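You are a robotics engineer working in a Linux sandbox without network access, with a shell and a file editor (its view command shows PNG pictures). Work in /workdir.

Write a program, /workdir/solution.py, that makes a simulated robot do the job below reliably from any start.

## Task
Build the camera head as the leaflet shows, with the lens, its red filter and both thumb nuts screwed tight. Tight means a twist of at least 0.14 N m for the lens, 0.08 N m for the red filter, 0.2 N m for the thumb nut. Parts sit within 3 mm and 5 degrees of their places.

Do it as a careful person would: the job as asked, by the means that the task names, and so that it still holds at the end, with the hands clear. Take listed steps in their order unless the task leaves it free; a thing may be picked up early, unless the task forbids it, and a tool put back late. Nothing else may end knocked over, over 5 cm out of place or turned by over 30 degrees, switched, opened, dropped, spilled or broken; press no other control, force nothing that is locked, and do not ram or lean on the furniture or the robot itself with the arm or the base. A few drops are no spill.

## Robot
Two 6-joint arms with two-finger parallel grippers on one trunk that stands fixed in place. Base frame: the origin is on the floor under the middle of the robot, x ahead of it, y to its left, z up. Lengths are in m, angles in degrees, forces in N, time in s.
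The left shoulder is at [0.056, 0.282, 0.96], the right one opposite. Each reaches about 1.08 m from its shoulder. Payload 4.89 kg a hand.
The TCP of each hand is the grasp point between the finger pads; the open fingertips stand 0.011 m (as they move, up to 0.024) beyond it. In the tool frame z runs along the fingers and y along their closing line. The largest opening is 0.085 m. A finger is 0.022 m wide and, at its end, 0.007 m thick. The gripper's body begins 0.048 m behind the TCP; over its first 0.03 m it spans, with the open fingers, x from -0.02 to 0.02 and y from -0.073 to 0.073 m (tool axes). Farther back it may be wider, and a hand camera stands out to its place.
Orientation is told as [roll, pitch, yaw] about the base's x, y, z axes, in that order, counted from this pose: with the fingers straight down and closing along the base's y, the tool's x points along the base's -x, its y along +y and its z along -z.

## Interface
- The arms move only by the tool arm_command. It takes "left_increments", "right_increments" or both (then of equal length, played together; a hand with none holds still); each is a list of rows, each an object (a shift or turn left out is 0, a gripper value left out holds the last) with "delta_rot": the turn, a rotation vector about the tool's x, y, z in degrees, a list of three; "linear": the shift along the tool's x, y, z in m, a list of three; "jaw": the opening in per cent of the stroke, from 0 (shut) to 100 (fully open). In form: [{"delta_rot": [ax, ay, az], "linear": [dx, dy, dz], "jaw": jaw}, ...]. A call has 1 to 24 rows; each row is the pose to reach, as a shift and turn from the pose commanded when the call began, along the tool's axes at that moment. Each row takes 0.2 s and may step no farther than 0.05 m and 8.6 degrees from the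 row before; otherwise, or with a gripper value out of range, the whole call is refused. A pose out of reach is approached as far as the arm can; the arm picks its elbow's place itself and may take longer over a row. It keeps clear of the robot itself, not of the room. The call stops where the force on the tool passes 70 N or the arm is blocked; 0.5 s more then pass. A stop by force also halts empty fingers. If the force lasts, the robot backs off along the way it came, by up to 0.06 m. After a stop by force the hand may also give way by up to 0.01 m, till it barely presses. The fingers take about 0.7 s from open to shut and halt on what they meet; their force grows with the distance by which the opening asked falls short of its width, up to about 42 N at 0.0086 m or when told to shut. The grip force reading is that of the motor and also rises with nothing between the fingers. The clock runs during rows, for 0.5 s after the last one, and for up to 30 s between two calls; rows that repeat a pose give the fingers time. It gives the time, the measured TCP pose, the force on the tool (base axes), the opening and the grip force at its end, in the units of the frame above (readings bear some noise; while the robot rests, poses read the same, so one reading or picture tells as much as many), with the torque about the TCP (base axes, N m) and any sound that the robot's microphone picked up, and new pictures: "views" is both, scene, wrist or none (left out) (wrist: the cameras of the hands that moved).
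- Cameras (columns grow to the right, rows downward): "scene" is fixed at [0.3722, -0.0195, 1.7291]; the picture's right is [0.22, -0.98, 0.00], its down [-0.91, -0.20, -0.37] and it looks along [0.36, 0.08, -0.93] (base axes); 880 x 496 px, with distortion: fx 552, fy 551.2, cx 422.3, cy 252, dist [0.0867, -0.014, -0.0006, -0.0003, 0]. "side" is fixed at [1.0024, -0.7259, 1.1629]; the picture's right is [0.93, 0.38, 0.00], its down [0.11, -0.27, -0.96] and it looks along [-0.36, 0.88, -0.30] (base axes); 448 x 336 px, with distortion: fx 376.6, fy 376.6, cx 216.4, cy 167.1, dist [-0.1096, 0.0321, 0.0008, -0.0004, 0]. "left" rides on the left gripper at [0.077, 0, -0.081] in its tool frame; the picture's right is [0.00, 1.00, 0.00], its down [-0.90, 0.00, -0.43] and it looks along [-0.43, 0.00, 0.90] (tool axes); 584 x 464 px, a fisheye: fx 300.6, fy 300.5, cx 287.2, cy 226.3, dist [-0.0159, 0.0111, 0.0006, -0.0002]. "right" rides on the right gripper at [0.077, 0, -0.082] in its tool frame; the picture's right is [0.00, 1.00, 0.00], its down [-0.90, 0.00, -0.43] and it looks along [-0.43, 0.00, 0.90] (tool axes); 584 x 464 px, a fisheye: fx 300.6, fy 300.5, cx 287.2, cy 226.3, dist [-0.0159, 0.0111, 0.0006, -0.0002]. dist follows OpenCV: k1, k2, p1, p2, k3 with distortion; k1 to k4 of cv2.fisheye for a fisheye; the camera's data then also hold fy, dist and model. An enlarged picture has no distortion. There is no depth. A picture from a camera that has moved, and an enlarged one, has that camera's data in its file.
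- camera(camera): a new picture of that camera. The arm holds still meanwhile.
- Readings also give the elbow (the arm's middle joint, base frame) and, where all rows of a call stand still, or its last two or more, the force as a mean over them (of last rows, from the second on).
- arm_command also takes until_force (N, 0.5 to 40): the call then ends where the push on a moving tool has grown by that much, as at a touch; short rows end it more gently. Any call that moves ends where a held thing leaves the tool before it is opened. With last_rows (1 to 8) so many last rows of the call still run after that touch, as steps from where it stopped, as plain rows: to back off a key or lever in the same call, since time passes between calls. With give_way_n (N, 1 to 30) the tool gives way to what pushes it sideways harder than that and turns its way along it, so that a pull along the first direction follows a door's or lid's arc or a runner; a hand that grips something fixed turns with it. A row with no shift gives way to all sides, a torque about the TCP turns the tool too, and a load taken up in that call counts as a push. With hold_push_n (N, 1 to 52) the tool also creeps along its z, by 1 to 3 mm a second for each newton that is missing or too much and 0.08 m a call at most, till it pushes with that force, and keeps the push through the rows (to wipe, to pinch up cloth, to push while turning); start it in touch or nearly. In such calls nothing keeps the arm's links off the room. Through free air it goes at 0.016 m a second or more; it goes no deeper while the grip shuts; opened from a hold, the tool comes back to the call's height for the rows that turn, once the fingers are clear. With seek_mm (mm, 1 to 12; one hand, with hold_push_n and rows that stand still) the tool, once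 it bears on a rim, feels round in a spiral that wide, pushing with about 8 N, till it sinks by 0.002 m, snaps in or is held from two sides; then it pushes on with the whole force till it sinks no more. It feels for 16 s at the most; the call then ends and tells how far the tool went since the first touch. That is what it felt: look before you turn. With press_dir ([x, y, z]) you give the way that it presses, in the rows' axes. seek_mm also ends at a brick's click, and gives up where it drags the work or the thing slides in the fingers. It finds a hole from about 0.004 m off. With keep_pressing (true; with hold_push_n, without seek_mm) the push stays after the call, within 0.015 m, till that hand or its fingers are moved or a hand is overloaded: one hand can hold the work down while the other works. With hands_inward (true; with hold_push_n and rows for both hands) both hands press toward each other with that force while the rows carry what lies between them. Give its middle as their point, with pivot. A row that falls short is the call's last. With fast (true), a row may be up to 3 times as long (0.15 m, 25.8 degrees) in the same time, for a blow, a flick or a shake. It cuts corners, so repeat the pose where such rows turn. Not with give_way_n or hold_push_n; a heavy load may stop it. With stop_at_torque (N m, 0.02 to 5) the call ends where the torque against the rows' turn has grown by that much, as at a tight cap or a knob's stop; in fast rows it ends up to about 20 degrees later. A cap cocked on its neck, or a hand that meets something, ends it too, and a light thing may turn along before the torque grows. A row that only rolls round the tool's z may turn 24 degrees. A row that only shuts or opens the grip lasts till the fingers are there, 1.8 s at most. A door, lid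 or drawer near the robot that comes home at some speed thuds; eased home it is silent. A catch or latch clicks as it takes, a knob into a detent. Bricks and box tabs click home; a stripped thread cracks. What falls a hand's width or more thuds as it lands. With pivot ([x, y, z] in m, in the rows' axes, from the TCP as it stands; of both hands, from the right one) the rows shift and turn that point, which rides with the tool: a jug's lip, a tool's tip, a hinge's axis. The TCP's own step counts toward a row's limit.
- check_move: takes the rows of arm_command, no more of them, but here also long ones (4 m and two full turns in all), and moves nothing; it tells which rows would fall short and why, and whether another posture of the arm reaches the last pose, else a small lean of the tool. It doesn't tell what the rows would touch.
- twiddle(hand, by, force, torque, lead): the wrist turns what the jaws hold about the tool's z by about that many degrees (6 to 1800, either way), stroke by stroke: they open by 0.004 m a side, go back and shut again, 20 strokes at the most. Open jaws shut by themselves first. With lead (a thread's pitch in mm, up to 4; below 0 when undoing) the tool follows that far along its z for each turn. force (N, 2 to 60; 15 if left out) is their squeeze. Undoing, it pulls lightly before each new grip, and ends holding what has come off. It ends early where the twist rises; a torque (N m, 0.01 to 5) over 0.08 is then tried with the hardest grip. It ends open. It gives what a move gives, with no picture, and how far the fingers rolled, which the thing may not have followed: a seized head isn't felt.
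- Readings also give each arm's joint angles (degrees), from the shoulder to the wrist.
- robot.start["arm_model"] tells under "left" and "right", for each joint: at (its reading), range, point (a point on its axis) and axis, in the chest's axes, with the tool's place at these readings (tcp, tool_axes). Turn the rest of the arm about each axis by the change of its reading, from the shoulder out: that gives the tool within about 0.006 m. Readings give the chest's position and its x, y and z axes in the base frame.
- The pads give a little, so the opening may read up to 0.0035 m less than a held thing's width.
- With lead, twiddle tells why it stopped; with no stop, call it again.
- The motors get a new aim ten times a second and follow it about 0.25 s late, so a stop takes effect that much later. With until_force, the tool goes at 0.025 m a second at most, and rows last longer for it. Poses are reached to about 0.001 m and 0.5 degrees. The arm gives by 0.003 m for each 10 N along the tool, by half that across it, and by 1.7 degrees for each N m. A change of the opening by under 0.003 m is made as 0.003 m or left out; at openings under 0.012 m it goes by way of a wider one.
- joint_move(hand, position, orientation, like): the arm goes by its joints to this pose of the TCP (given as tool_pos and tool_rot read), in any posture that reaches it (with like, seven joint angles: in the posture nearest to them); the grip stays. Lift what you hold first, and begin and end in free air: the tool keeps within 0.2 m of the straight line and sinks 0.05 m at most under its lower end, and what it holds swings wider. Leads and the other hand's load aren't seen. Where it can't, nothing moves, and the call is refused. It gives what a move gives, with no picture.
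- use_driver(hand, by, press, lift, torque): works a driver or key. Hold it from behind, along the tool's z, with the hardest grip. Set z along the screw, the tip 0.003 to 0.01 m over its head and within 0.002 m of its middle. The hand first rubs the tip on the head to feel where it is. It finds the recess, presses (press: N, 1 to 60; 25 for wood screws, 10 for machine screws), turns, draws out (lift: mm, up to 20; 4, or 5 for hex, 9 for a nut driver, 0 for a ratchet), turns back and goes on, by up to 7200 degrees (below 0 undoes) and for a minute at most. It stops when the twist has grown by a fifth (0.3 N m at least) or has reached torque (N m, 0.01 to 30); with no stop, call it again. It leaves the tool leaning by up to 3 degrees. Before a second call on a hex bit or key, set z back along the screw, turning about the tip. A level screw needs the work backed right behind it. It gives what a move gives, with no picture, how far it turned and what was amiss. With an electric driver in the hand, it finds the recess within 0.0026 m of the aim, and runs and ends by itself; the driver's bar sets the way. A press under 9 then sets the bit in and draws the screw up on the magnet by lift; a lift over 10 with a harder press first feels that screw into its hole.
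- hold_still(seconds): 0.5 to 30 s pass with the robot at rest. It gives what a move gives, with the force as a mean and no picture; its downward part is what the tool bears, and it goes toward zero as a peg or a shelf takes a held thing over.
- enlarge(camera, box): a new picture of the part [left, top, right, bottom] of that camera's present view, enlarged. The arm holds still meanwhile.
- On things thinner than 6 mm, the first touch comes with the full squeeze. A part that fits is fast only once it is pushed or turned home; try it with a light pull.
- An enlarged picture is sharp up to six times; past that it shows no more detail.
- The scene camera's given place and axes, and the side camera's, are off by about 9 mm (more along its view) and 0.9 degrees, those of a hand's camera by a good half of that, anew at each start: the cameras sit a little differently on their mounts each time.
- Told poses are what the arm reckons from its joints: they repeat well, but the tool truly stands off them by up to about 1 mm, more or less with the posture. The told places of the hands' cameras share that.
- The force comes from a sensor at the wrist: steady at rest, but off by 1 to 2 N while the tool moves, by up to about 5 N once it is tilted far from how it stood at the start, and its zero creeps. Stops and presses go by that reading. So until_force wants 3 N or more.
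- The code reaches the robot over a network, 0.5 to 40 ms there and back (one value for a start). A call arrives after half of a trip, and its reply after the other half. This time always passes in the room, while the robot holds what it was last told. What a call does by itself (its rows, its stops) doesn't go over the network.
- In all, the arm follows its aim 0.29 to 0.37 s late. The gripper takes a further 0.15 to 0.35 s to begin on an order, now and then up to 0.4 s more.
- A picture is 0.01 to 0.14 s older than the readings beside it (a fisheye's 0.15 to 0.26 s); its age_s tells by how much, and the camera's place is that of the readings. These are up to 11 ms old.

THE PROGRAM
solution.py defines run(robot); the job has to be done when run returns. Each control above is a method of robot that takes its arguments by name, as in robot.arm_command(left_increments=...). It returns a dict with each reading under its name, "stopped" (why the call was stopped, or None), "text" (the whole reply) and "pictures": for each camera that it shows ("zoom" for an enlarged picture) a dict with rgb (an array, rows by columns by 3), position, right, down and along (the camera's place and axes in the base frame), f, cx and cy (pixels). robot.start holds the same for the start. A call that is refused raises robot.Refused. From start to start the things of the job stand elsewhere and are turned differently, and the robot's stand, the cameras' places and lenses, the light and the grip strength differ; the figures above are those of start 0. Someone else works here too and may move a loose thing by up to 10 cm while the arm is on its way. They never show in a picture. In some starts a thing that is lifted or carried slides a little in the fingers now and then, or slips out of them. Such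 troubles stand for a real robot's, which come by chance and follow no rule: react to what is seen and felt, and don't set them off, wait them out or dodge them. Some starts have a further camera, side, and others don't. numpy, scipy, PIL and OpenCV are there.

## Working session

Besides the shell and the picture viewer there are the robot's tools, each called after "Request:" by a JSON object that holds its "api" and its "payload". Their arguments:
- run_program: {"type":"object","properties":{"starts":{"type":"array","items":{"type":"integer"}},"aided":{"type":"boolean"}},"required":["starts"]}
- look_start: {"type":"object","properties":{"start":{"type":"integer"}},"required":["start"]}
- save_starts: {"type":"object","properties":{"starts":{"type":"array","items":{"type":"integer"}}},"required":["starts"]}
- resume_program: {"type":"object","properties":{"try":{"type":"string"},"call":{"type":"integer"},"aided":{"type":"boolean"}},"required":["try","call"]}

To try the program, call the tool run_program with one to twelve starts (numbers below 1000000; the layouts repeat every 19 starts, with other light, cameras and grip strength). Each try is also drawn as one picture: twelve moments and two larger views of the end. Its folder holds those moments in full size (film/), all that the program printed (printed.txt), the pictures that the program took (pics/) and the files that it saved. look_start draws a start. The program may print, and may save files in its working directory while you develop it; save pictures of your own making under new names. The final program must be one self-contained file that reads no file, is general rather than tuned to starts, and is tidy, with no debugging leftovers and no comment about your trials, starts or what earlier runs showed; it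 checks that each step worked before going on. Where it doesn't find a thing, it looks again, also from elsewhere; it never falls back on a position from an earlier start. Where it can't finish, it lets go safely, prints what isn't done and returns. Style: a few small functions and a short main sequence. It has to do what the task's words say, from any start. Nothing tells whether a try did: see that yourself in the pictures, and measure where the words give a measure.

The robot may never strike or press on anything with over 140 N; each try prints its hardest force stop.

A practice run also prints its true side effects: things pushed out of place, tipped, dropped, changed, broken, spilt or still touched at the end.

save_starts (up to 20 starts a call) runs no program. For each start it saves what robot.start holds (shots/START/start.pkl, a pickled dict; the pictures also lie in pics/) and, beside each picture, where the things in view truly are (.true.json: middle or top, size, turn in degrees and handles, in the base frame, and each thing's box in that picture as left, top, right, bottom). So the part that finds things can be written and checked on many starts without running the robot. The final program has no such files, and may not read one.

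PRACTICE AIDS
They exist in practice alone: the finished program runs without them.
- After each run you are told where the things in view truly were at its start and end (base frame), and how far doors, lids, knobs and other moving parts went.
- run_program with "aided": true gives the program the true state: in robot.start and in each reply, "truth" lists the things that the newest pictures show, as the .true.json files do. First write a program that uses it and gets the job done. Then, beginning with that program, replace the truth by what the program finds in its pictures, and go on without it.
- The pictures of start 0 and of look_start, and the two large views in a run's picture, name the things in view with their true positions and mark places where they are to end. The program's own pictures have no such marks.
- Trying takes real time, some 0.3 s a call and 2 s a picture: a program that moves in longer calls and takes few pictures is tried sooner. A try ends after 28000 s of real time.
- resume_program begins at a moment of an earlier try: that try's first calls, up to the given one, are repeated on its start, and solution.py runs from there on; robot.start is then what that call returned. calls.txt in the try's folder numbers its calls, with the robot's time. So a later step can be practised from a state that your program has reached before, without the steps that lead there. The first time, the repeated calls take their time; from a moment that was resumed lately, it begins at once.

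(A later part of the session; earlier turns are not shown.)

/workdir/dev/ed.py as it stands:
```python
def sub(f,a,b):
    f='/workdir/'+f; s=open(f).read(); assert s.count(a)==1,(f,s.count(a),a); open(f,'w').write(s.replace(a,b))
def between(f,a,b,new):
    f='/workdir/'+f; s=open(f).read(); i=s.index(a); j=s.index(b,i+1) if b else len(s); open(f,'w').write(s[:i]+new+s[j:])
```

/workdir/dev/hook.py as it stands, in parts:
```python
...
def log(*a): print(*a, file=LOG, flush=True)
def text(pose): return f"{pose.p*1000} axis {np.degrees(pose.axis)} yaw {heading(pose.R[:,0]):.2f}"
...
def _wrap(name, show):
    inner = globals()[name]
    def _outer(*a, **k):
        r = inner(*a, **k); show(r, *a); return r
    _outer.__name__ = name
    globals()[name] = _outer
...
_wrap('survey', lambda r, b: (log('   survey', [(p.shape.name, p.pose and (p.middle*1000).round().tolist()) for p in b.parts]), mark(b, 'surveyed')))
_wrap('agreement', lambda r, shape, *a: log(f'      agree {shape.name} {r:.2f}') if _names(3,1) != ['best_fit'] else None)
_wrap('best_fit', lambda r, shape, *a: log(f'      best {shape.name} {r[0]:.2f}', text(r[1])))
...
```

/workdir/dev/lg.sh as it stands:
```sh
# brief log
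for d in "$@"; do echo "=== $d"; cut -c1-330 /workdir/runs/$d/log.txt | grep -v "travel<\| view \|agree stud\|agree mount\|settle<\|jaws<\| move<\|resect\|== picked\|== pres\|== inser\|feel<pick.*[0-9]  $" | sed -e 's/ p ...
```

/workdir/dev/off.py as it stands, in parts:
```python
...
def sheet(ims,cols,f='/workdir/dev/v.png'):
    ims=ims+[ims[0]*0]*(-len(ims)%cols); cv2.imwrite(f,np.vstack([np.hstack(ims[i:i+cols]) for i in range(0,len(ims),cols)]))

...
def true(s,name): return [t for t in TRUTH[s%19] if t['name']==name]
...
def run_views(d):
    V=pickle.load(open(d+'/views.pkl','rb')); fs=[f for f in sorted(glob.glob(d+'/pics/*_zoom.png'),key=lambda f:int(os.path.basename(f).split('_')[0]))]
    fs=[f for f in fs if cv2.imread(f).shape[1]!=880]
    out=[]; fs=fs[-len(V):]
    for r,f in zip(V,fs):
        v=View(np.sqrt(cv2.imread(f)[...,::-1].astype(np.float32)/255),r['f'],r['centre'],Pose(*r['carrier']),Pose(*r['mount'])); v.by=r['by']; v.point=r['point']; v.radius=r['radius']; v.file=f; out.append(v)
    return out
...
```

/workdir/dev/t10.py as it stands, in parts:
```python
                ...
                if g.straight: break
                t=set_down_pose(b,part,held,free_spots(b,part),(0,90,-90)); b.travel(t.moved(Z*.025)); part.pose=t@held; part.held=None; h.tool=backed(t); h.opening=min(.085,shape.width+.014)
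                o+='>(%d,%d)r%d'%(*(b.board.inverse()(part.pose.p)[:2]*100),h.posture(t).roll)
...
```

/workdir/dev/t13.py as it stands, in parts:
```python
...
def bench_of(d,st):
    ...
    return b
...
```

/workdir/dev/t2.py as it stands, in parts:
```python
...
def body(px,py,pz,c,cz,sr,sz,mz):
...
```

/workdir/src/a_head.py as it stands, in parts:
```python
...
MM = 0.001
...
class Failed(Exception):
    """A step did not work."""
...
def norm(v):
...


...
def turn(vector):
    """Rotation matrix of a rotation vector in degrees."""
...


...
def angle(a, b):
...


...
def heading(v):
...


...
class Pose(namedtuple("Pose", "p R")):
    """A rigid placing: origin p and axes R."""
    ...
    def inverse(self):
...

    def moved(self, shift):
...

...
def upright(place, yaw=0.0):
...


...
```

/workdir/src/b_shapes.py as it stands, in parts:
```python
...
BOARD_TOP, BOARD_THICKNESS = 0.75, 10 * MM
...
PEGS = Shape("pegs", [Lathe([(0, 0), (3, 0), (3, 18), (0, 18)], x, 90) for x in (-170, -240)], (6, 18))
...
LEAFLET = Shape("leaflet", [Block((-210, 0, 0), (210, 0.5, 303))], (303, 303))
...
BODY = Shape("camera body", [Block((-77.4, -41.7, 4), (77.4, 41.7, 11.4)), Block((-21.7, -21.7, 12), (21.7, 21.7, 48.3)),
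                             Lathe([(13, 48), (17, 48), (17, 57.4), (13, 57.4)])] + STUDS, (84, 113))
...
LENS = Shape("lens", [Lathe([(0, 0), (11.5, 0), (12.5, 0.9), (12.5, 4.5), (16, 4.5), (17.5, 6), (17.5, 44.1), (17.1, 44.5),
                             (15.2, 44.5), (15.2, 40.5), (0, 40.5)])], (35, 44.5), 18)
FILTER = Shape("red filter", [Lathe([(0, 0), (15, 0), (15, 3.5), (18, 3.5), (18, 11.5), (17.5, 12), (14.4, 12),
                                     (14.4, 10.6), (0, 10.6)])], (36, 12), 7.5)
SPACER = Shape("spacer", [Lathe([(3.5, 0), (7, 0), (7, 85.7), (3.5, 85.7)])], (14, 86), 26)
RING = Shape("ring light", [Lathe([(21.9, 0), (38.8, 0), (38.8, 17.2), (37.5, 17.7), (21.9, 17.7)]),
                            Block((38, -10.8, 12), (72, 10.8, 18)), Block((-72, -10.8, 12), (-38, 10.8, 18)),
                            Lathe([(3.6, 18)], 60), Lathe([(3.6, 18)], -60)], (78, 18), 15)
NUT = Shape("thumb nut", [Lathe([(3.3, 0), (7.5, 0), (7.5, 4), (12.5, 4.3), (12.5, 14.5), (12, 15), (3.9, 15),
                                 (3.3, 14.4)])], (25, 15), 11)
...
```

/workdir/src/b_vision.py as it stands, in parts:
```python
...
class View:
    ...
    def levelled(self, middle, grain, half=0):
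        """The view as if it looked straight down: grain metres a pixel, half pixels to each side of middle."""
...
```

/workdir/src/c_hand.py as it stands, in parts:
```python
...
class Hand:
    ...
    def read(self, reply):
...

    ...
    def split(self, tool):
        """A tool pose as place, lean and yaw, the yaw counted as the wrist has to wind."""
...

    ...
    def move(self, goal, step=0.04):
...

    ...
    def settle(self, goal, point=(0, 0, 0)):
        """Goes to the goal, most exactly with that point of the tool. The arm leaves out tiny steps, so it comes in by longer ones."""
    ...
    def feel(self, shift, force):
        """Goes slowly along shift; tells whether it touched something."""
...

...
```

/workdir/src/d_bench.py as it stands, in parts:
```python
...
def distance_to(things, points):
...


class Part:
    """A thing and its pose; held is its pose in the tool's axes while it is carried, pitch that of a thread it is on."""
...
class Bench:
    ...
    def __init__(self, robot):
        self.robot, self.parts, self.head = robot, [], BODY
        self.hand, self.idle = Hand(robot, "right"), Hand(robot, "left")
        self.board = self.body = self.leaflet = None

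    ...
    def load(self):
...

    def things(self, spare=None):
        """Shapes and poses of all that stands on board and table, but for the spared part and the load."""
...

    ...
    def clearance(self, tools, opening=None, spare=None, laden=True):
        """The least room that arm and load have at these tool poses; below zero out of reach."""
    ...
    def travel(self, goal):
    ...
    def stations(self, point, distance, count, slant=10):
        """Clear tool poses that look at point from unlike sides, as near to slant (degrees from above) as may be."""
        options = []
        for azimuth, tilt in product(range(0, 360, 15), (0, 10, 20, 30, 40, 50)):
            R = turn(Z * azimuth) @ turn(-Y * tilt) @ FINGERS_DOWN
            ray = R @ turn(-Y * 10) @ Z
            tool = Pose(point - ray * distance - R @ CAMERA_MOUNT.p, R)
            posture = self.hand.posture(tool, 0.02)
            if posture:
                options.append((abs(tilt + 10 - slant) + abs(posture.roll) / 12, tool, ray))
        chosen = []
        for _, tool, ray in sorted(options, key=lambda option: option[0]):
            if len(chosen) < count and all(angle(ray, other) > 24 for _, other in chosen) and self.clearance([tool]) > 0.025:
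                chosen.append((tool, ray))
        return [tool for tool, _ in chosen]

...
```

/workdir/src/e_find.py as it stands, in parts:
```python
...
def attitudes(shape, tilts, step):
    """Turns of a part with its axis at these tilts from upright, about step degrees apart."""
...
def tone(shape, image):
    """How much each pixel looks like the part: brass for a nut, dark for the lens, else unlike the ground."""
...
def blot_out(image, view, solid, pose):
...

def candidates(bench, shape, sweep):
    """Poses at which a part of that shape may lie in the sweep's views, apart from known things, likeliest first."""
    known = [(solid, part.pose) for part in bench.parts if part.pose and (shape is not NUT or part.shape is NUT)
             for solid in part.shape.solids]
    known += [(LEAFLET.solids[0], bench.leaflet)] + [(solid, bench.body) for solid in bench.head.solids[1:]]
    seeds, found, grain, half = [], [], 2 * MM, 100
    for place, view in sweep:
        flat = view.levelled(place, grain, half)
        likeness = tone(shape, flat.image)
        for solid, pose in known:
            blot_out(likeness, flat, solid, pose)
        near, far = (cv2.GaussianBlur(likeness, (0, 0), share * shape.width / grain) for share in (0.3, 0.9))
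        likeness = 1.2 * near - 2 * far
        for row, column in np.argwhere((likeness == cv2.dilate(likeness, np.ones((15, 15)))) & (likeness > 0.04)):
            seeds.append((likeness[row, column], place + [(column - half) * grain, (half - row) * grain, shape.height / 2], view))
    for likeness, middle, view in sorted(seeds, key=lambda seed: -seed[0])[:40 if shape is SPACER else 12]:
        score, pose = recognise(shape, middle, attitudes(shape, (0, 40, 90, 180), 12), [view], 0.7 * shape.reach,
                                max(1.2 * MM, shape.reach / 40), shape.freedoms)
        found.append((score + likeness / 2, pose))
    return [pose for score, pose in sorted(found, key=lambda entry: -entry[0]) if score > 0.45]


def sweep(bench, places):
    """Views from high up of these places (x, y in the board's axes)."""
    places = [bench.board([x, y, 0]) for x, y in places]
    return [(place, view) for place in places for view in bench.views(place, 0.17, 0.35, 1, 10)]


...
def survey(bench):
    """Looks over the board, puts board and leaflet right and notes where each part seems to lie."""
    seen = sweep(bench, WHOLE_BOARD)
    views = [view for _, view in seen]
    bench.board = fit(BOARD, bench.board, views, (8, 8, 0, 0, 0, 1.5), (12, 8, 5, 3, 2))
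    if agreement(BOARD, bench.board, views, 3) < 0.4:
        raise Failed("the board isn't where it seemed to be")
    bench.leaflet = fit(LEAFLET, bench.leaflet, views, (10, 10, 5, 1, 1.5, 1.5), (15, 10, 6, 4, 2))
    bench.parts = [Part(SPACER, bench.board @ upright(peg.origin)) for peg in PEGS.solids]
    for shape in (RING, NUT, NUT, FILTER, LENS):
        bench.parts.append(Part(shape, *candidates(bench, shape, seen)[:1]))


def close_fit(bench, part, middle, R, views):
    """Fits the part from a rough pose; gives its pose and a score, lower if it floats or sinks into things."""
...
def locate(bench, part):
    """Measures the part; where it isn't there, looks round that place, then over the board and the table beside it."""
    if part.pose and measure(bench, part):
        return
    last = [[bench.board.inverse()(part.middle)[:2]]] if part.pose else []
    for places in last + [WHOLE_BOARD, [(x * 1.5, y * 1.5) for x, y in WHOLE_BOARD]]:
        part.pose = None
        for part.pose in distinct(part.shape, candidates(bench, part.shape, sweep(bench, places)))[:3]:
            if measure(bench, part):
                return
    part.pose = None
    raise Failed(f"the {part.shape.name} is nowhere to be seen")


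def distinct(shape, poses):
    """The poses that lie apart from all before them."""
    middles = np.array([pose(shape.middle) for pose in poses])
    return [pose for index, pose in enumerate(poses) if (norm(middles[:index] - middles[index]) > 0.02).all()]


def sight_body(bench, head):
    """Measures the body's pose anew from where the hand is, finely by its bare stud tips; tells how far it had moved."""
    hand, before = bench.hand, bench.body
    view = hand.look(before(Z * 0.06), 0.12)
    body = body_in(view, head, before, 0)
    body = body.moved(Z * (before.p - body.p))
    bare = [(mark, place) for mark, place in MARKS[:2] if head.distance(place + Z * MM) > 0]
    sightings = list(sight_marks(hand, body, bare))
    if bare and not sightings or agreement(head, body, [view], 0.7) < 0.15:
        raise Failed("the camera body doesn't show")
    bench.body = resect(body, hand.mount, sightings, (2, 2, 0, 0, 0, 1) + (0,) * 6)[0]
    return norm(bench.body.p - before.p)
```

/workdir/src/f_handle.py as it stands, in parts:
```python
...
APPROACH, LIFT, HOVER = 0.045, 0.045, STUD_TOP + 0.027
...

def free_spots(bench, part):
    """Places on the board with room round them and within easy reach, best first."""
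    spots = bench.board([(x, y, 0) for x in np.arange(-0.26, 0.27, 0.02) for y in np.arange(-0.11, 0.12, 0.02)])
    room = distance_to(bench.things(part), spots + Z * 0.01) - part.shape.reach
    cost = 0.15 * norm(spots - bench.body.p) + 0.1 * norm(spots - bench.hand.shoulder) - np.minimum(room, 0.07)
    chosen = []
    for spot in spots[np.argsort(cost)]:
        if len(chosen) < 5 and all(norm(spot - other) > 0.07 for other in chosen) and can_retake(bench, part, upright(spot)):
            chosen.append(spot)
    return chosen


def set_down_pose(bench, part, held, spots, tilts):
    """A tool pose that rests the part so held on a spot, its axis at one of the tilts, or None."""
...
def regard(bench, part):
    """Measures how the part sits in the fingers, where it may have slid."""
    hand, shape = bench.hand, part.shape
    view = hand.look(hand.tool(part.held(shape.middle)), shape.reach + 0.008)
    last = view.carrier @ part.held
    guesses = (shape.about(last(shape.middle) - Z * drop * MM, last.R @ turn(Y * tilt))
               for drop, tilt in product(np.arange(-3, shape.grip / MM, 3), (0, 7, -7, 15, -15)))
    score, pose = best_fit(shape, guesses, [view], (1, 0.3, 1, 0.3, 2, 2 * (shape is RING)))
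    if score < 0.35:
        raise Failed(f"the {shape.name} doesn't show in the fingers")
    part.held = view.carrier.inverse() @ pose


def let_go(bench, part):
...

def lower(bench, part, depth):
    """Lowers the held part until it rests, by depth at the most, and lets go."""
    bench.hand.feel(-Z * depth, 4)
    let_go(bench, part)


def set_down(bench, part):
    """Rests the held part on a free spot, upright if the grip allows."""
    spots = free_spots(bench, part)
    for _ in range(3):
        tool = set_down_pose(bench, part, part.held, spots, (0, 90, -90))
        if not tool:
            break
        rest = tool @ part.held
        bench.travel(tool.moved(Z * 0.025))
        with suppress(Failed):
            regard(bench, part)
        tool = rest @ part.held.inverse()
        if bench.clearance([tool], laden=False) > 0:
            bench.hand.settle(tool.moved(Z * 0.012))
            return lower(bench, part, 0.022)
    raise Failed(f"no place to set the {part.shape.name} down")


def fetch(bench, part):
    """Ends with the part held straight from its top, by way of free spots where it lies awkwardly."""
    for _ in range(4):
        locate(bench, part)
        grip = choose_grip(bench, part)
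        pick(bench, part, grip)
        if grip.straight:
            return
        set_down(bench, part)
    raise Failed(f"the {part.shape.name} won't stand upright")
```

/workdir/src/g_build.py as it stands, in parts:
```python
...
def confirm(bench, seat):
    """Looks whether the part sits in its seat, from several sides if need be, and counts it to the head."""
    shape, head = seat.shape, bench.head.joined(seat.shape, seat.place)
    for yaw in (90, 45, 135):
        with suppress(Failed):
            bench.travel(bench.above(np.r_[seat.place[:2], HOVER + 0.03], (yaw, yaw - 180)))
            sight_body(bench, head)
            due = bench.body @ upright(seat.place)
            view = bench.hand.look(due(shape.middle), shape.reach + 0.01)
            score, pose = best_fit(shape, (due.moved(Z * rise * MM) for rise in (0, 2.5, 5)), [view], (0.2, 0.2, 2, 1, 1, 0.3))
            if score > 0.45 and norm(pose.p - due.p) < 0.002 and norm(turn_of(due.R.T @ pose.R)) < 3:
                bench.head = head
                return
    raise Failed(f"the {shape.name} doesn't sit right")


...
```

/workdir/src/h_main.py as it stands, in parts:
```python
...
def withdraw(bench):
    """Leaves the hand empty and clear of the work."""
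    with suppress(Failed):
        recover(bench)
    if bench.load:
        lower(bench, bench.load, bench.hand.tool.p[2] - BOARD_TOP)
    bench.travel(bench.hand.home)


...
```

View /workdir/runs/021_start60/film.png

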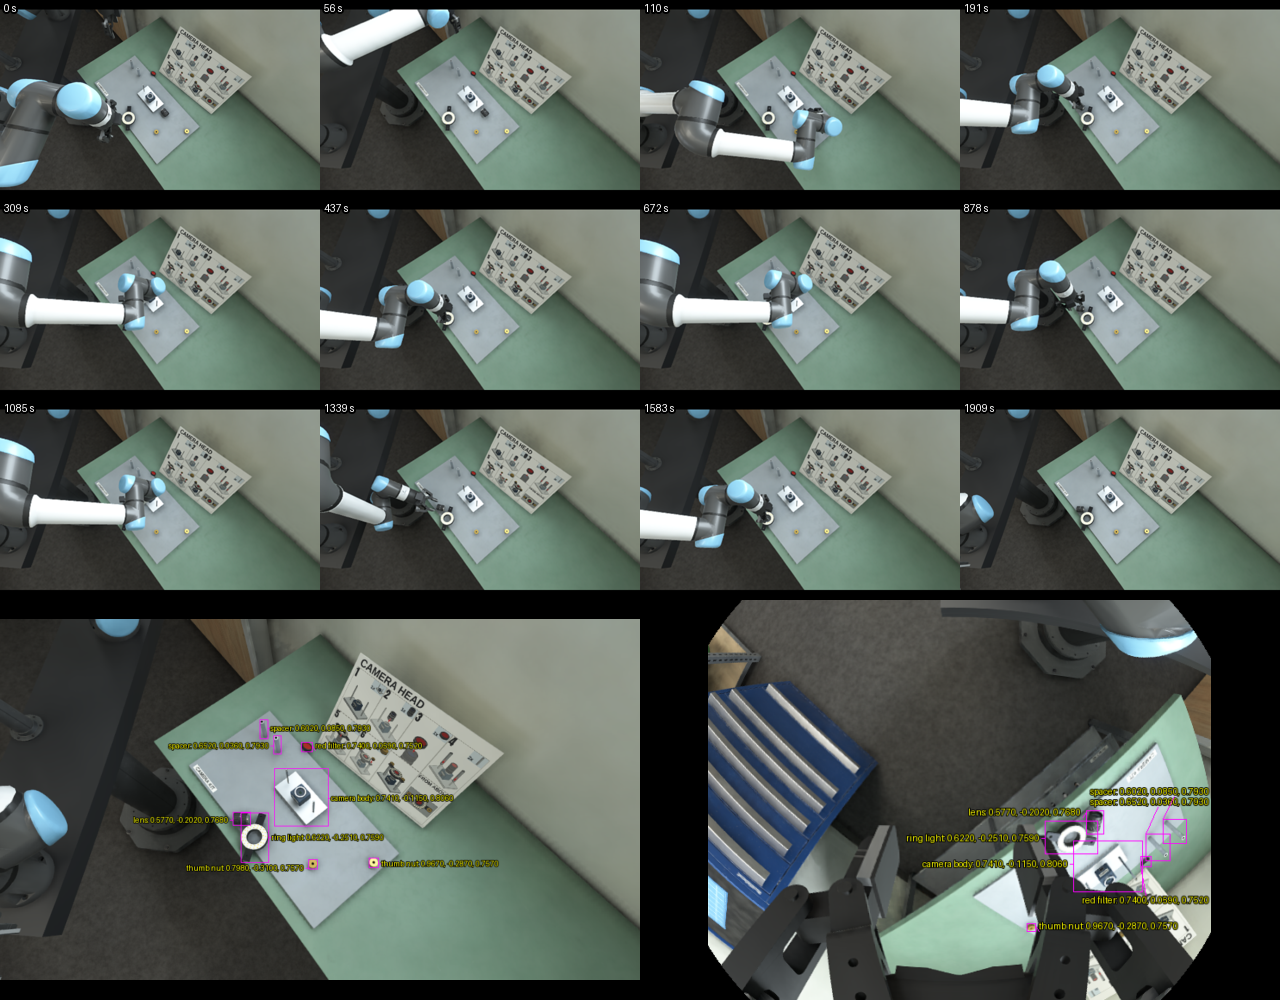

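```bash
cd /workdir; sed -i "s/if _names(3,1) != \['best_fit'\] else None/if _names(3,1) not in (['best_fit'], ['best']) else None/" dev/hook.py; sed -i 's/agree stud/agree stud\\|agree lens\\|agree red\\|agree spacer\\|agree ring\\|agree thumb/' dev/lg.sh
cat >> dev/hook.py <<'EOF'
_wrap('close_fit', lambda r, b, p, *a: log(f'      fit {r[0]:.2f}@{angle(r[1].axis, Z):.0f}') if r[0] > .4 else None)
EOF
cat > dev/t14.py <<'EOF'
exec(open('/workdir/dev/t13.py').read().split("if __name__")[0])
d=sys.argv[1]; V=[v for v in run_views(d) if 'survey' in v.by][:8]; S=pickle.load(open(d+'/states.pkl','rb')); b=bench_of(d,S[min(S)])
b.parts=b.parts[:2]; seen=[(v.point,v) for v in V]
rec=recognise
def recognise(*a):
    r=rec(*a); print('   seed',a[1]*1000,'->',r[1](a[0].middle)*1000,'%.2f'%r[0],heading(r[1].R[:,0]).round(),angle(r[1].axis,Z).round()); return r
print([text(p) for p in candidates(b,RING,seen)])
ims=[]
for place,v in seen:
    f=v.levelled(place,2*MM,100); ims.append(np.hstack([np.nan_to_num(f.image[...,::-1])*255,np.dstack([tone(RING,f.image)]*3)*255]).astype(np.uint8))
sheet(ims,3)
EOF
python3 dev/t14.py runs/021_start60
```

```text
   seed [ 925.85 -477.31  758.82] -> [ 883.76 -457.18  758.82] 0.09 18.0 174.0
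   seed [ 835.85 -195.31  758.82] -> [ 826.7  -187.99  758.82] 0.27 30.0 3.0
   seed [ 833.97 -196.17  758.82] -> [ 826.65 -188.85  758.82] 0.30 24.0 179.0
   seed [380.12 204.65 758.82] -> [363.65 195.5  758.82] 0.15 24.0 167.0
   seed [480.25 295.79 758.82] -> [480.25 306.77 758.82] 0.17 36.0 180.0
   seed [ 807.71 -582.29  758.82] -> [ 851.62 -617.05  758.82] 0.14 156.0 179.0
   seed [693.98 -88.33 758.82] -> [ 745.22 -124.92  758.82] 0.29 119.0 177.0
   seed [738.25  53.79 758.82] -> [730.93  61.11 758.82] 0.27 126.0 156.0
   seed [ 725.85 -477.31  758.82] -> [ 709.38 -479.14  758.82] 0.11 46.0 164.0
   seed [404.25 221.79 758.82] -> [457.31 252.9  758.82] 0.12 48.0 174.0
   seed [740.11  58.81 758.82] -> [736.45  55.15 758.82] 0.26 54.0 174.0
   seed [ 427.98 -178.33  758.82] -> [ 415.17 -121.6   758.82] 0.18 119.0 145.0
[]
```

View /workdir/dev/v.png

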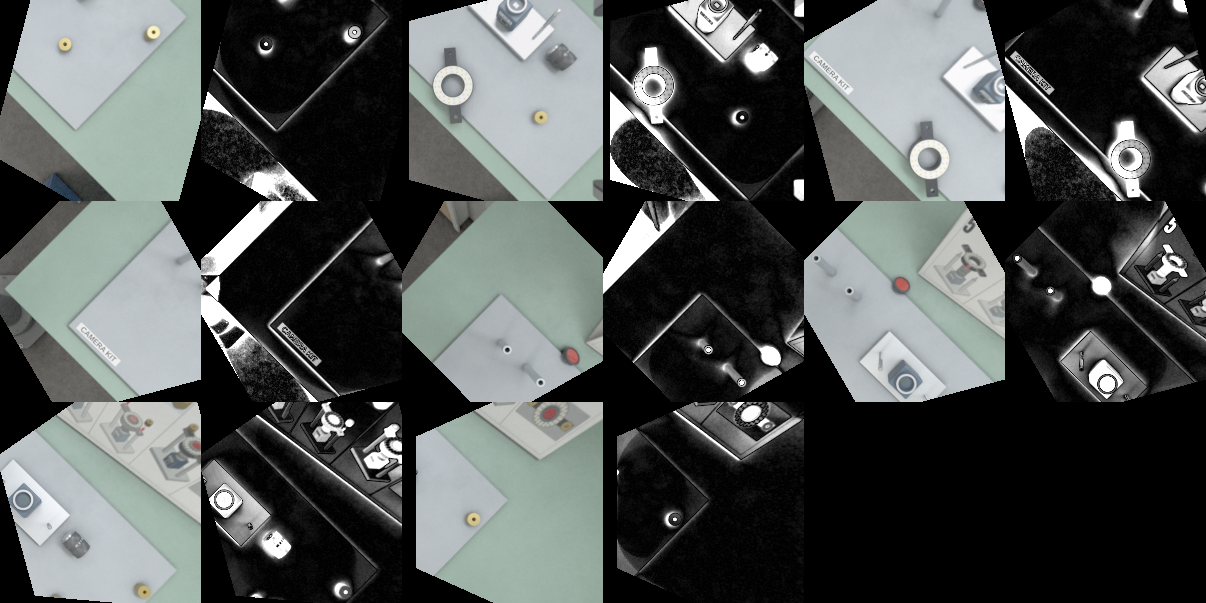

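```bash
cd /workdir; head -30 dev/t8.py; python3 -c "
import pickle
s=pickle.load(open('runs/008_start19/survey.pkl','rb')); print(type(s), s.keys() if hasattr(s,'keys') else len(s))"; grep -l survey.pkl dev/*.py
```

```text
exec(open('/workdir/dev/off.py').read())
ims=[]
MOUNT={39:[-3.02,0.51,9.05,-0.25,-0.2,0.09],46:[-5.9,2.95,11.46,0.04,0.07,0.27]}
for s in (39,46):
    V=run_views(f'runs/009_start{s}'); b=true_bench(s); T=b.parts; b.parts=[p for p in T if p.shape is SPACER]
    for v in V: v.mount=CAMERA_MOUNT.nudged(np.array(MOUNT[s]))
    sweep=[(v.point,v) for v in V[16:22]]
    for shape in (RING,LENS,FILTER,NUT,NUT):
        t0=time.time(); sc,p=hunt(b,shape,sweep); t1=time.time()
        err=min(norm(q.middle-p(shape.middle)) for q in T if q.shape is shape)
        b.parts.append(Part(shape,p)); sc2,p2=hunt(b,shape,sweep)
        print(s,shape.name,'%.2f err %.0f tilt %.0f next %.2f  %.1fs'%(sc,err*1000,angle(p.axis,Z),sc2,t1-t0),p2 and b.board.inverse()(p2.p))
    print('spacer decoy',hunt(b,SPACER,sweep)[0])
    if s==39:
      for k in range(22,36,2):
        vs=V[k:k+2]; q=min(T,key=lambda q:norm(q.middle-vs[0].point)); t0=time.time()
        F=measure(b,q.shape,q.middle+[.005,-.004,.006],vs); sc,p,_=max(F,key=lambda e:e[0])
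        print(q.shape.name,[('%.2f %.0f gap %.1f'%(f[0],angle(f[1].axis,Z),f[2]*1000)) for f in F],(p(q.shape.middle)-q.middle)*1000,'%.1fs'%(time.time()-t0))
        ims+=[draw(v,q.shape,p,280,1.15) for v in vs]
sheet(ims,7)
<class 'tuple'> 3
dev/exp4.py
dev/t3.py
```

```bash
cd /workdir; cat dev/exp4.py | head -30; cat > /tmp/e1.py <<'EOF'
exec(open('/workdir/dev/ed.py').read())
between('src/e_find.py','def candidates(','def sweep(','''def blobs(bench, shape, sweep):
    """Likeness, middle and view of the blobs in the sweep's views that might be such a part, apart from known things."""
    known = [(solid, part.pose) for part in bench.parts if part.pose and (shape is not NUT or part.shape is NUT)
             for solid in part.shape.solids]
    known += [(LEAFLET.solids[0], bench.leaflet)] + [(solid, bench.body) for solid in bench.head.solids[1:]]
    grain, half = 2 * MM, 100
    for place, view in sweep:
        flat = view.levelled(place, grain, half)
        likeness = tone(shape, flat.image)
        for solid, pose in known:
            blot_out(likeness, flat, solid, pose)
        near, far = (cv2.GaussianBlur(likeness, (0, 0), share * shape.width / grain) for share in (0.3, 0.9))
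        likeness = 1.2 * near - 2 * far
        for row, column in np.argwhere((likeness == cv2.dilate(likeness, np.ones((15, 15)))) & (likeness > 0.04)):
            yield likeness[row, column], place + [(column - half) * grain, (half - row) * grain, shape.height / 2], view


def candidates(bench, shape, sweep):
    """Distinct poses at which a part of that shape may lie, likeliest first. The ring is told by its outline alone."""
    if shape is RING:
        seeds, radius = [(0.2, place + shape.middle, view) for place, view in sweep], 0.18
    else:
        seeds, radius = sorted(blobs(bench, shape, sweep), key=lambda seed: -seed[0])[:40 if shape is SPACER else 12], 0.7 * shape.reach
    found, poses = [], []
    for likeness, middle, view in seeds:
        score, pose = recognise(shape, middle, attitudes(shape, (0, 40, 90, 180), 12), [view], radius,
                                max(1.2 * MM, shape.reach / 40), shape.freedoms)
        found.append((score + likeness / 2, pose))
    for score, pose in sorted(found, key=lambda entry: -entry[0]):
        if score > 0.45 and all(norm(pose(shape.middle) - other(shape.middle)) > 0.02 for other in poses):
            poses.append(pose)
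    return poses


''')
between('src/e_find.py','def distinct(','def sight_body(','')
sub('src/e_find.py','distinct(part.shape, candidates(bench, part.shape, sweep(bench, places)))[:3]','candidates(bench, part.shape, sweep(bench, places))[:3]')
sub('src/e_find.py','''        bench.parts.append(Part(shape, *candidates(bench, shape, seen)[:1]))
''','''        bench.parts.append(Part(shape, *candidates(bench, shape, seen)[:1]))
    for part in bench.parts[len(PEGS.solids):]:
        locate(bench, part)
''')
sub('src/e_find.py','and notes where each part seems to lie.','and finds the loose parts.')
sub('src/d_bench.py','self.robot, self.parts, self.head = robot, [], BODY','self.robot, self.parts, self.head, self.used_spots = robot, [], BODY, []')
between('src/f_handle.py','def free_spots(','    chosen = []','''def free_spots(bench, part):
    """Places on the board with room round them and within easy reach, best first; those not used yet are preferred."""
    spots = bench.board([(x, y, 0) for x in np.arange(-0.26, 0.27, 0.02) for y in np.arange(-0.11, 0.12, 0.02)])
    room = distance_to(bench.things(part), spots + Z * 0.01) - part.shape.reach
    cost = 0.15 * norm(spots - bench.body.p) + 0.1 * norm(spots - bench.hand.shoulder) - np.minimum(room, 0.07)
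    cost += sum(0.03 * (norm(spots - used) < 0.07) for used in bench.used_spots)
''')
between('src/f_handle.py','def lower(','def fetch(','''def set_down(bench, part):
    """Rests the held part on a free spot, upright if the grip allows; tries another spot where it meets something."""
    hand = bench.hand
    for _ in range(4):
        tool = set_down_pose(bench, part, part.held, free_spots(bench, part), (0, 90, -90))
        if not tool:
            break
        rest = tool @ part.held
        bench.used_spots.append(rest.p)
        bench.travel(tool.moved(Z * LIFT))
        with suppress(Failed):
            regard(bench, part)
        tool = rest @ part.held.inverse()
        if bench.clearance([tool], laden=False) > 0:
            hand.settle(tool.moved(Z * LIFT))
            hand.feel(-Z * (LIFT + 0.008), 4)
            if hand.tool.p[2] < tool.p[2] + 0.005:
                return let_go(bench, part)
            hand.move(tool.moved(Z * LIFT))
    raise Failed(f"no place to set the {part.shape.name} down")


''')
sub('src/h_main.py','''        lower(bench, bench.load, bench.hand.tool.p[2] - BOARD_TOP)
''','''        bench.hand.feel(Z * (BOARD_TOP - bench.hand.tool.p[2]), 4)
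        let_go(bench, bench.load)
''')
sub('dev/t10.py','b.travel(t.moved(Z*.025))','b.travel(t.moved(Z*LIFT)); b.used_spots.append((t@held).p)')
EOF
python3 /tmp/e1.py
cat > dev/t14.py <<'EOF'
exec(open('/workdir/dev/t13.py').read().split("if __name__")[0])
rec=recognise; LOG=[]
def recognise(*a):
    r=rec(*a); LOG.append(r); return r
for d in sys.argv[1:]:
    s=int(d.split('start')[1]); V=[v for v in run_views(d) if 'survey' in v.by][:8]; S=pickle.load(open(d+'/states.pkl','rb')); b=bench_of(d,S[min(S)])
    b.parts=b.parts[:2]; seen=[(v.point,v) for v in V]; out=[]
    for shape in (RING,NUT,NUT,FILTER,LENS):
        LOG.clear(); t0=time.time(); c=candidates(b,shape,seen); T=np.array([t['centre'] for t in true(s,shape.name)])
        err=lambda p:norm(T-p(shape.middle))[:].min()
        out.append('%s e%s good %.2f bad %.2f n%d %.0fs'%(shape.name[:4],c and '%.0f'%(err(c[0])*1000),max([0]+[q for q,p in LOG if err(p)<.02]),max([0]+[q for q,p in LOG if err(p)>.02]),len(c),time.time()-t0))
        b.parts.append(Part(shape,*c[:1]))
    print(s,' | '.join(out))
EOF
python3 dev/t14.py runs/021_start60 runs/021_start58 runs/020_start0 runs/020_start12 runs/010_start7
```

```text
def run(robot):
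    L=Hand(robot,'left');R=Hand(robot,'right')
    for h in (L,R):
        h.move(Pose(np.r_[h.tool.p[:2],1.12],FINGERS_DOWN)); r=h.move(Pose(np.array([0.36,0.53*h.sign,1.15]),FINGERS_DOWN)); brief(h,r,'park')
    H,W=robot.start['pictures']['scene']['rgb'].shape[:2]; tiles=[]
    for a,b in product((0,.46),repeat=2):
        r=robot.enlarge(camera='scene',box=[int(a*W),int(b*H),int((a+.54)*W),int((b+.54)*H)]); tiles.append(r['pictures']['zoom'])
    r=robot.camera(camera='scene')
    pickle.dump((tiles,r['pictures']['scene'],r['truth']),open('survey.pkl','wb'))
60 ring e1 good 0.79 bad 0.40 n2 6s | thum e2 good 0.88 bad 0.61 n3 2s | thum e1 good 0.87 bad 0.61 n2 1s | red  e4 good 0.83 bad 0.41 n7 3s | lens e7 good 0.61 bad 0.30 n2 4s
58 ring e2 good 0.71 bad 0.40 n2 7s | thum e1 good 0.86 bad 0.62 n3 2s | thum e5 good 0.57 bad 0.62 n2 1s | red  e3 good 0.85 bad 0.52 n7 3s | lens e6 good 0.60 bad 0.36 n3 3s
0 ring e1 good 0.76 bad 0.36 n2 6s | thum e1 good 0.90 bad 0.27 n2 1s | thum e1 good 0.86 bad 0.27 n1 1s | red  e0 good 0.89 bad 0.46 n6 2s | lens e6 good 0.63 bad 0.44 n3 3s
12 ring e2 good 0.79 bad 0.39 n2 6s | thum e2 good 0.90 bad 0.64 n3 2s | thum e1 good 0.87 bad 0.64 n3 2s | red  e3 good 0.89 bad 0.66 n7 2s | lens e6 good 0.75 bad 0.44 n2 3s
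7 ring e0 good 0.74 bad 0.36 n2 6s | thum e3 good 0.89 bad 0.43 n3 2s | thum e1 good 0.86 bad 0.43 n2 1s | red  e2 good 0.86 bad 0.45 n6 3s | lens e6 good 0.69 bad 0.50 n2 3s
```

```bash
cd /workdir; bash dev/lg.sh 021_start58 | cut -c1-170 | grep -v "picked\|body moved\|== \|confirmed\|agree cam"
```

```text
   bench right [420. -40. 750.] axis [ 0.   0.  57.3] yaw -90.82 [472.5 -45.  750. ] axis [ 0.   0.  57.3] yaw -89.41 [686.52 -19.5  739.8 ] axis [28.53 -2.57 49.62] yaw 
      agree board 0.77
   survey [('spacer', [526.0, 135.0, 792.0]), ('spacer', [528.0, 205.0, 792.0]), ('ring light', [607.0, -25.0, 758.0]), ('thumb nut', [518.0, -152.0, 757.0]), ('thumb nut
   measure lens True [431.02 152.97 767.29] tilt 90.5 []
   grip False open 49 lean 20 [-33.36  -0.    26.15] axis [ 53.84   0.   -19.6 ] yaw -90.00
      best lens 0.87 [ 342.19 -126.51  788.05] axis [ 1.04 -0.54 57.28] yaw 150.00
   held [-32.81  -0.19  26.82] axis [ 53.73  -0.05 -19.9 ] yaw 180.00
#78 t136.4 feel<lower<set_down {'until_force': 4} F[0.2, 0.8, 2.7] M[0.1, 0.28, -0.17] w35.3 g33 row 5: TOUCH
   measure lens True [ 340.89 -131.6   772.15] tilt 0.0 []
   grip True open 49 lean 0 [ 0.    0.   49.51] axis [ -0.   -0.  -57.3] yaw -150.00
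      best lens 0.78 [480.98 -33.32 889.45] axis [-0.16 -0.21 57.3 ] yaw -0.63
   held [-0.06 -0.17 49.85] axis [  0.02  -0.04 -57.3 ] yaw -180.00
#105 t182.5 feel<insert<install {'until_force': 4} F[0.1, 0.4, 0.2] M[0.0, -0.07, 0.01] w35.3 g33 row 3: TOUCH
   inserted [ 0.43 -0.05 56.85] axis [ 0.04 -0.02 57.3 ] yaw 89.89
#106 t248.9 twiddle {'by': 1800.0, 'lead': 0.8, 'torque': 0.1} F[0.0, 0.1, 0.4] M[0.0, -0.02, 0.02] w53.3 g0  {'r': 1020.0, 'strokes': 7}
#107 t297.4 twiddle {'by': 1410.0000000000018, 'lead': 0.8, 'torque': 0.1} F[-0.3, 0.0, 0.2] M[0.02, -0.05, 0.0] w53.3 g0 TWIST {'r': 384.0, 'strokes': 5}
#108 t310.1 twiddle {'by': 22.0, 'lead': 0.8, 'torque': 0.2} F[-0.1, 0.3, 0.3] M[-0.01, -0.02, 0.0] w53.3 g0 TWIST {'r': 1.0, 'strokes': 2}
      best lens 0.85 [480.12 -33.77 803.29] axis [-0.09 -0.08 57.3 ] yaw -90.48
   measure red filter True [363.02 180.4  754.68] tilt 0.0 []
   grip True open 50 lean 0 [ 0.  -0.  27.4] axis [  0.    0.  -57.3] yaw -130.00
      best red filter 0.83 [480.84 -33.61 889.98] axis [-0.11 -0.94 57.29] yaw -0.23
   held [ 0.19 -0.07 27.32] axis [ -0.15  -0.82 -57.29] yaw 180.00
#144 t361.3 feel<insert<install {'until_force': 4} F[0.0, 0.7, 0.8] M[-0.17, -0.08, 0.02] w35.6 g33 row 3: TOUCH
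   inserted [-0.13  0.37 96.59] axis [-0.38 -0.15 57.29] yaw 89.77
#145 t429.9 twiddle {'by': 1800.0, 'lead': 0.75, 'torque': 0.1} F[-0.1, 0.4, 0.2] M[-0.05, -0.02, 0.01] w51.8 g0  {'r': 1020.0, 'strokes': 7}
#146 t453.4 twiddle {'by': 1380.0000000000014, 'lead': 0.75, 'torque': 0.1} F[0.1, 0.1, 0.2] M[0.0, 0.01, 0.01] w51.8 g0 TWIST {'r': 39.0, 'strokes': 2}
#147 t466.4 twiddle {'by': 22.0, 'lead': 0.75, 'torque': 0.14} F[0.1, 0.3, 0.3] M[-0.02, -0.01, 0.0] w51.8 g0 TWIST {'r': 1.0, 'strokes': 2}
      best red filter 0.90 [482.81 -32.55 843.74] axis [ 0.37 -0.04 57.29] yaw -88.59
   measure spacer True [528.5  135.43 791.88] tilt 0.0 []
   grip True open 28 lean 0 [ 0.   -0.   84.36] axis [ -0.   -0.  -57.3] yaw -140.00
      best spacer 0.76 [484.14 -92.6  889.67] axis [ 0.26 -0.17 57.29] yaw 1.38
   held [-0.35  0.19 84.03] axis [ -0.11  -0.38 -57.29] yaw -180.00
#180 t519.6 feel<insert<install {'until_force': 4} F[-0.3, 0.1, -0.4] M[0.0, -0.07, 0.0] w13.7 g33 row 5: TOUCH
#181 t520.6 feel<insert<install {'until_force': 4} F[0.1, 0.5, -0.2] M[-0.04, -0.04, -0.01] w13.7 g33 row 2: TOUCH
#182 t529.0 insert<install<persist {'hold_push_n': 6, 'seek_mm': 2} F[-0.3, 0.1, 0.1] M[0.0, -0.06, 0.0] w13.7 g33  {'the right tool went since the first touch': [0.0006,
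   TEXT ['the right tool went since the first touch: [0.0006, -0.0006, -0.0797]']
#183 t530.7 feel<insert<install {'until_force': 4} F[-0.1, 0.2, 0.9] M[-0.02, -0.06, 0.01] w13.7 g33 row 4: TOUCH
   inserted [59.87  0.67 11.08] axis [ 0.18  0.11 57.3 ] yaw 89.97
      best spacer 0.90 [484.19 -92.54 759.78] axis [-0.04 -0.09 57.3 ] yaw -88.59
   measure spacer True [529.38 205.27 792.56] tilt 0.0 []
   grip True open 28 lean 0 [-0.    0.   84.36] axis [  0.   -0.  -57.3] yaw -140.00
      best spacer 0.74 [481.76  27.16 889.24] axis [ 0.07  0.08 57.3 ] yaw 1.43
   held [-1.33 -0.03 85.47] axis [ -0.16  -0.16 -57.3 ] yaw -180.00
#217 t584.5 feel<insert<install {'until_force': 4} F[-0.3, 0.2, 0.5] M[-0.02, -0.07, 0.02] w13.7 g33 row 22: TOUCH
   inserted [-59.6    1.21  10.85] axis [-0.04 -0.04 57.3 ] yaw 90.01
      best spacer 0.89 [481.49  26.94 760.01] axis [-0.06 -0.07 57.3 ] yaw -88.62
   measure ring light True [608.61 -24.   755.6 ] tilt 11.0 []
   grip True open 85 lean 11 [ 0.   -0.   16.15] axis [ -0.   -0.  -57.3] yaw -180.00
      best ring light 0.68 [483.27 -33.14 890.07] axis [ 0.21  0.46 57.29] yaw 1.51
   held [-0.05 -0.37 15.83] axis [ -0.24   0.56 -57.29] yaw 179.90
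#254 t651.2 feel<insert<install {'until_force': 4} F[-0.7, 0.1, 0.6] M[0.03, -0.07, 0.01] w78.1 g32 row 5: TOUCH
   inserted [-0.41  0.29 85.78] axis [-0.14  0.04 57.3 ] yaw 179.74
      best ring light 0.65 [481.99 -32.61 834.98] axis [ 0.67  0.14 57.29] yaw -88.96
   measure thumb nut True [ 517.74 -151.21  758.37] tilt 0.0 []
   grip True open 39 lean 0 [-0.  -0.  27.9] axis [  0.   -0.  -57.3] yaw 180.00
      best thumb nut 0.86 [484.32 -92.8  887.86] axis [-0.11 -0.57 57.29] yaw 1.56
   held [-1.18 -0.13 29.03] axis [  0.46  -0.55 -57.29] yaw 179.99
#289 t707.6 feel<insert<install {'until_force': 4} F[-0.5, 0.3, 0.5] M[-0.05, -0.09, 0.02] w24.8 g33 row 4: TOUCH
   inserted [ 60.2    0.06 109.57] axis [-0.05 -0.06 57.3 ] yaw 90.24
#290 t771.7 twiddle {'by': 1800.0, 'lead': 1.0, 'torque': 0.1} F[0.1, 0.2, 0.0] M[-0.01, -0.01, 0.03] w37.1 g0  {'r': 1030.0, 'strokes': 7}
#291 t834.6 twiddle {'by': 1800.0, 'lead': 1.0, 'torque': 0.1} F[-0.3, 0.3, 0.2] M[-0.04, -0.05, 0.03] w37.1 g0  {'r': 900.0, 'strokes': 6}
#292 t869.6 twiddle {'by': 1800.0, 'lead': 1.0, 'torque': 0.1} F[-0.1, 0.9, -0.2] M[-0.11, -0.02, 0.0] w37.1 g0 TWIST {'r': 230.0, 'strokes': 4}
#293 t883.1 twiddle {'by': 22.0, 'lead': 1.0, 'torque': 0.26} F[0.3, 0.3, 0.0] M[-0.06, 0.02, 0.01] w37.1 g0 TWIST {'r': 7.0, 'strokes': 2}
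      best thumb nut 0.93 [482.85 -93.3  853.59] axis [-0.02 -0.06 57.3 ] yaw -89.17
   measure thumb nut True [ 362.08 -351.02  751.83] tilt 50.7 []
   grip True open 39 lean 51 [ 0.   0.  27.9] axis [  0.   -0.  -57.3] yaw 90.00
      best thumb nut 0.83 [482.02  26.05 888.29] axis [-1.36 -0.05 57.28] yaw 0.73
   held [-1.16 -0.22 28.81] axis [  1.44   0.09 -57.28] yaw 180.00
#326 t947.1 feel<insert<install {'until_force': 4} F[-0.3, 0.3, 0.6] M[-0.09, -0.04, 0.01] w24.1 g33 row 4: TOUCH
   inserted [-60.14   0.15 109.58] axis [-0.19  0.16 57.3 ] yaw 89.85
#327 t1010.9 twiddle {'by': 1800.0, 'lead': 1.0, 'torque': 0.1} F[0.4, 0.3, -0.3] M[-0.04, 0.05, 0.03] w37.1 g0  {'r': 1020.0, 'strokes': 7}
#328 t1074.0 twiddle {'by': 1800.0, 'lead': 1.0, 'torque': 0.1} F[-0.2, 0.3, 0.1] M[-0.02, -0.05, 0.01] w37.1 g0  {'r': 900.0, 'strokes': 6}
#329 t1109.0 twiddle {'by': 1800.0, 'lead': 1.0, 'torque': 0.1} F[-0.1, 0.6, -0.1] M[-0.06, -0.05, 0.01] w37.1 g0 TWIST {'r': 229.0, 'strokes': 4}
#330 t1122.5 twiddle {'by': 22.0, 'lead': 1.0, 'torque': 0.26} F[-0.3, 0.4, 0.3] M[-0.06, -0.06, 0.01] w37.1 g0 TWIST {'r': 7.0, 'strokes': 2}
      best thumb nut 0.94 [480.11  27.07 853.49] axis [-0.07 -0.13 57.3 ] yaw -88.83
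#335 t1133.0 rest<recover<recover {'seconds': 1} F[0.0, 0.0, 0.6] M[-0.03, -0.01, 0.01] w37.1 g0  
```

```bash
cd /workdir; cat > /tmp/e1.py <<'EOF'
exec(open('/workdir/dev/ed.py').read())
sub('src/e_find.py','[(0.2, place + shape.middle, view)','[(0, place + shape.middle, view)')
sub('src/g_build.py','norm(pose.p - due.p) < 0.002 ','norm(pose.p - due.p) < 2.5 * MM ')
sub('src/f_handle.py','''    for _ in range(4):
        tool = set_down_pose(''','''    for last_try in (False, False, True):
        tool = set_down_pose(''')
sub('src/f_handle.py','if hand.tool.p[2] < tool.p[2] + 0.005:','if last_try or hand.tool.p[2] < tool.p[2] + 0.005:')
between('src/f_handle.py','    last = view.carrier @ part.held','    score, pose = best_fit','''    pinch = upright(Z * (shape.height - shape.grip / 2))
    guesses = ((view.carrier @ part.held @ pinch).moved(-Z * drop) @ Pose(np.zeros(3), turn(Y * tilt)) @ pinch.inverse()
               for drop in np.arange(-3 * MM, shape.grip, 3 * MM) for tilt in range(-28, 29, 7))
''')
EOF
python3 /tmp/e1.py; (python3 dev/t13.py r runs/020_start12 > /tmp/a.txt 2>&1 &) ; python3 dev/t13.py r runs/021_start58 | cut -c10-; sleep 3; cut -c10- /tmp/a.txt;  (python3 dev/t10.py 0 1 2 3 4 5 6 7 8 > /tmp/a.txt 2>&1 &); python3 dev/t10.py 9 10 11 12 13 14 15 16 17 18 > /tmp/b.txt 2>&1; sleep 10; cat /tmp/a.txt /tmp/b.txt | grep -c .;  cat /tmp/a.txt /tmp/b.txt | grep FAIL | cut -c1-420; bash dev/mk.sh dev/hook.py
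```

```text
start58 29 regard lens 0.87 [-0.05 -0.21  0.1   0.1   0.49  0.  ] foot [-0.24 -0.17  0.1 ] 4.5s
start58 36 regard lens 0.78 [ 0.03 -0.19 -0.22  0.04 -0.02 -0.  ] foot [ 0.04 -0.17 -0.22] 4.8s
start58 47 regard red filter 0.83 [ 0.   -0.15  0.3   0.92 -0.15  0.  ] foot [ 0.02 -0.06  0.3 ] 2.8s
start58 58 regard spacer 0.76 [ 0.78 -0.09 -0.31  0.27  0.02  0.01] foot [ 0.76  0.11 -0.31] 6.4s
start58 69 regard spacer 0.75 [ 1.3  -0.14 -1.02  0.25  0.07  0.01] foot [ 1.25  0.05 -1.02] 6.1s
start58 80 regard ring light 0.68 [ 0.08 -0.29  1.2  -0.36  0.02  0.17] foot [ 0.07 -0.34  1.2 ] 6.5s
start58 91 regard thumb nut 0.86 [ 0.88 -0.21 -1.61  0.46 -0.24  0.01] foot [ 0.91 -0.15 -1.61] 3.3s
start58 100 regard thumb nut 0.83 [ 0.94 -0.21 -0.85  0.   -1.33  0.  ] foot [ 1.12 -0.21 -0.85] 3.5s
start12 29 regard lens 0.81 [-0.2  -0.11 -0.58 -0.01  0.51 -0.  ] foot [-0.4  -0.11 -0.58] 4.5s
start12 36 regard lens 0.80 [ 0.29 -0.05 -0.08  0.07  0.48 -0.  ] foot [ 0.11 -0.02 -0.08] 4.8s
start12 47 regard red filter 0.78 [ 0.34 -0.12 -0.23  0.66 -0.11  0.  ] foot [ 0.35 -0.05 -0.23] 2.8s
start12 58 regard spacer 0.73 [ 0.65 -0.18  0.24 -0.26 -0.34 -0.  ] foot [ 0.91 -0.37  0.24] 6.4s
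start12 69 regard spacer 0.81 [  0.97   0.44 -18.98   0.66   0.04   0.03] foot [  0.93   0.93 -18.98] 6.0s
start12 83 regard ring light 0.63 [ 0.06 -0.16 -4.41 -0.01 -0.19  4.5 ] foot [ 0.09 -0.16 -4.41] 6.5s
start12 94 regard thumb nut 0.88 [ 0.36 -0.09 -0.19  0.25 -0.31  0.  ] foot [ 0.4  -0.06 -0.19] 3.3s
start12 106 regard thumb nut 0.90 [-0.01 -0.03  0.38 -0.25 -0.3  -0.  ] foot [ 0.02 -0.06  0.38] 3.4s
19
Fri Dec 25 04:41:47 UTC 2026
```

Request:
{"api": "run_program", "payload": {"starts": [79,61]}}

```text
start 79: the program ran to its end; ended at 1296 s after 420 calls; force stops 0; side effects: none; picture: runs/022_start79/film.png
truly, at the start (base frame, m): camera body middle [0.741, -0.115, 0.806], turned -45.0 degrees; ring light middle [0.629, -0.249, 0.759], turned 95.0 degrees; spacer middle [0.652, 0.036, 0.793], turned -45.0 degrees; spacer middle [0.602, 0.085, 0.793], turned -45.0 degrees; lens middle [0.834, -0.194, 0.768], turned 134.0 degrees; red filter middle [0.739, 0.058, 0.753], turned -147.0 degrees; thumb nut middle [0.968, -0.287, 0.757], turned -137.0 degrees; thumb nut middle [0.798, -0.31, 0.757], turned 105.0 degrees; camera kit board middle [0.71, -0.147, 0.754], turned -45.0 degrees
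truly, at the end (base frame, m): camera body middle [0.741, -0.116, 0.806], turned -45.0 degrees; ring light middle [0.741, -0.116, 0.845], turned 135.0 degrees; spacer middle [0.783, -0.159, 0.805], turned -30.0 degrees; spacer middle [0.699, -0.074, 0.805], turned -30.0 degrees; lens middle [0.741, -0.116, 0.826], turned -2.0 degrees; red filter middle [0.741, -0.116, 0.851], turned -144.0 degrees; thumb nut middle [0.783, -0.159, 0.861], turned -107.0 degrees; thumb nut middle [0.699, -0.073, 0.861], turned 130.0 degrees
done lens 368.8
done red filter 572.2
done spacer 647.1
done spacer 704.5
done ring light 772.2
done thumb nut 1053.0
done thumb nut 1282.0
The camera head is built.

start 61: the program ran to its end; ended at 1226 s after 386 calls; force stops 0; side effects: none; picture: runs/022_start61/film.png
truly, at the start (base frame, m): camera body middle [0.723, 0.024, 0.806], turned -45.0 degrees; ring light middle [0.88, 0.052, 0.756], turned 158.0 degrees; spacer middle [0.634, 0.176, 0.793], turned -45.0 degrees; spacer middle [0.584, 0.225, 0.793], turned -45.0 degrees; lens middle [0.634, -0.153, 0.768], turned -128.0 degrees; red filter middle [0.726, 0.174, 0.756], turned 83.0 degrees; thumb nut middle [0.832, -0.303, 0.757], turned 88.0 degrees; thumb nut middle [0.715, -0.244, 0.757], turned -130.0 degrees; camera kit board middle [0.691, -0.008, 0.754], turned -45.0 degrees; leaflet middle [0.964, 0.237, 0.873], turned -43.0 degrees
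truly, at the end (base frame, m): camera body middle [0.719, 0.024, 0.806], turned -47.0 degrees; ring light middle [0.72, 0.024, 0.845], turned 133.0 degrees; spacer middle [0.76, -0.02, 0.805], turned -42.0 degrees; spacer middle [0.679, 0.068, 0.805], turned -34.0 degrees; lens middle [0.719, 0.024, 0.826], turned -136.0 degrees; red filter middle [0.719, 0.024, 0.851], turned 99.0 degrees; thumb nut middle [0.76, -0.02, 0.861], turned 105.0 degrees; thumb nut middle [0.679, 0.068, 0.861], turned -110.0 degrees
done lens 343.7
done red filter 485.2
done spacer 558.5
done spacer 618.9
done ring light 743.1
done thumb nut 974.2
done thumb nut 1212.3
The camera head is built.
```

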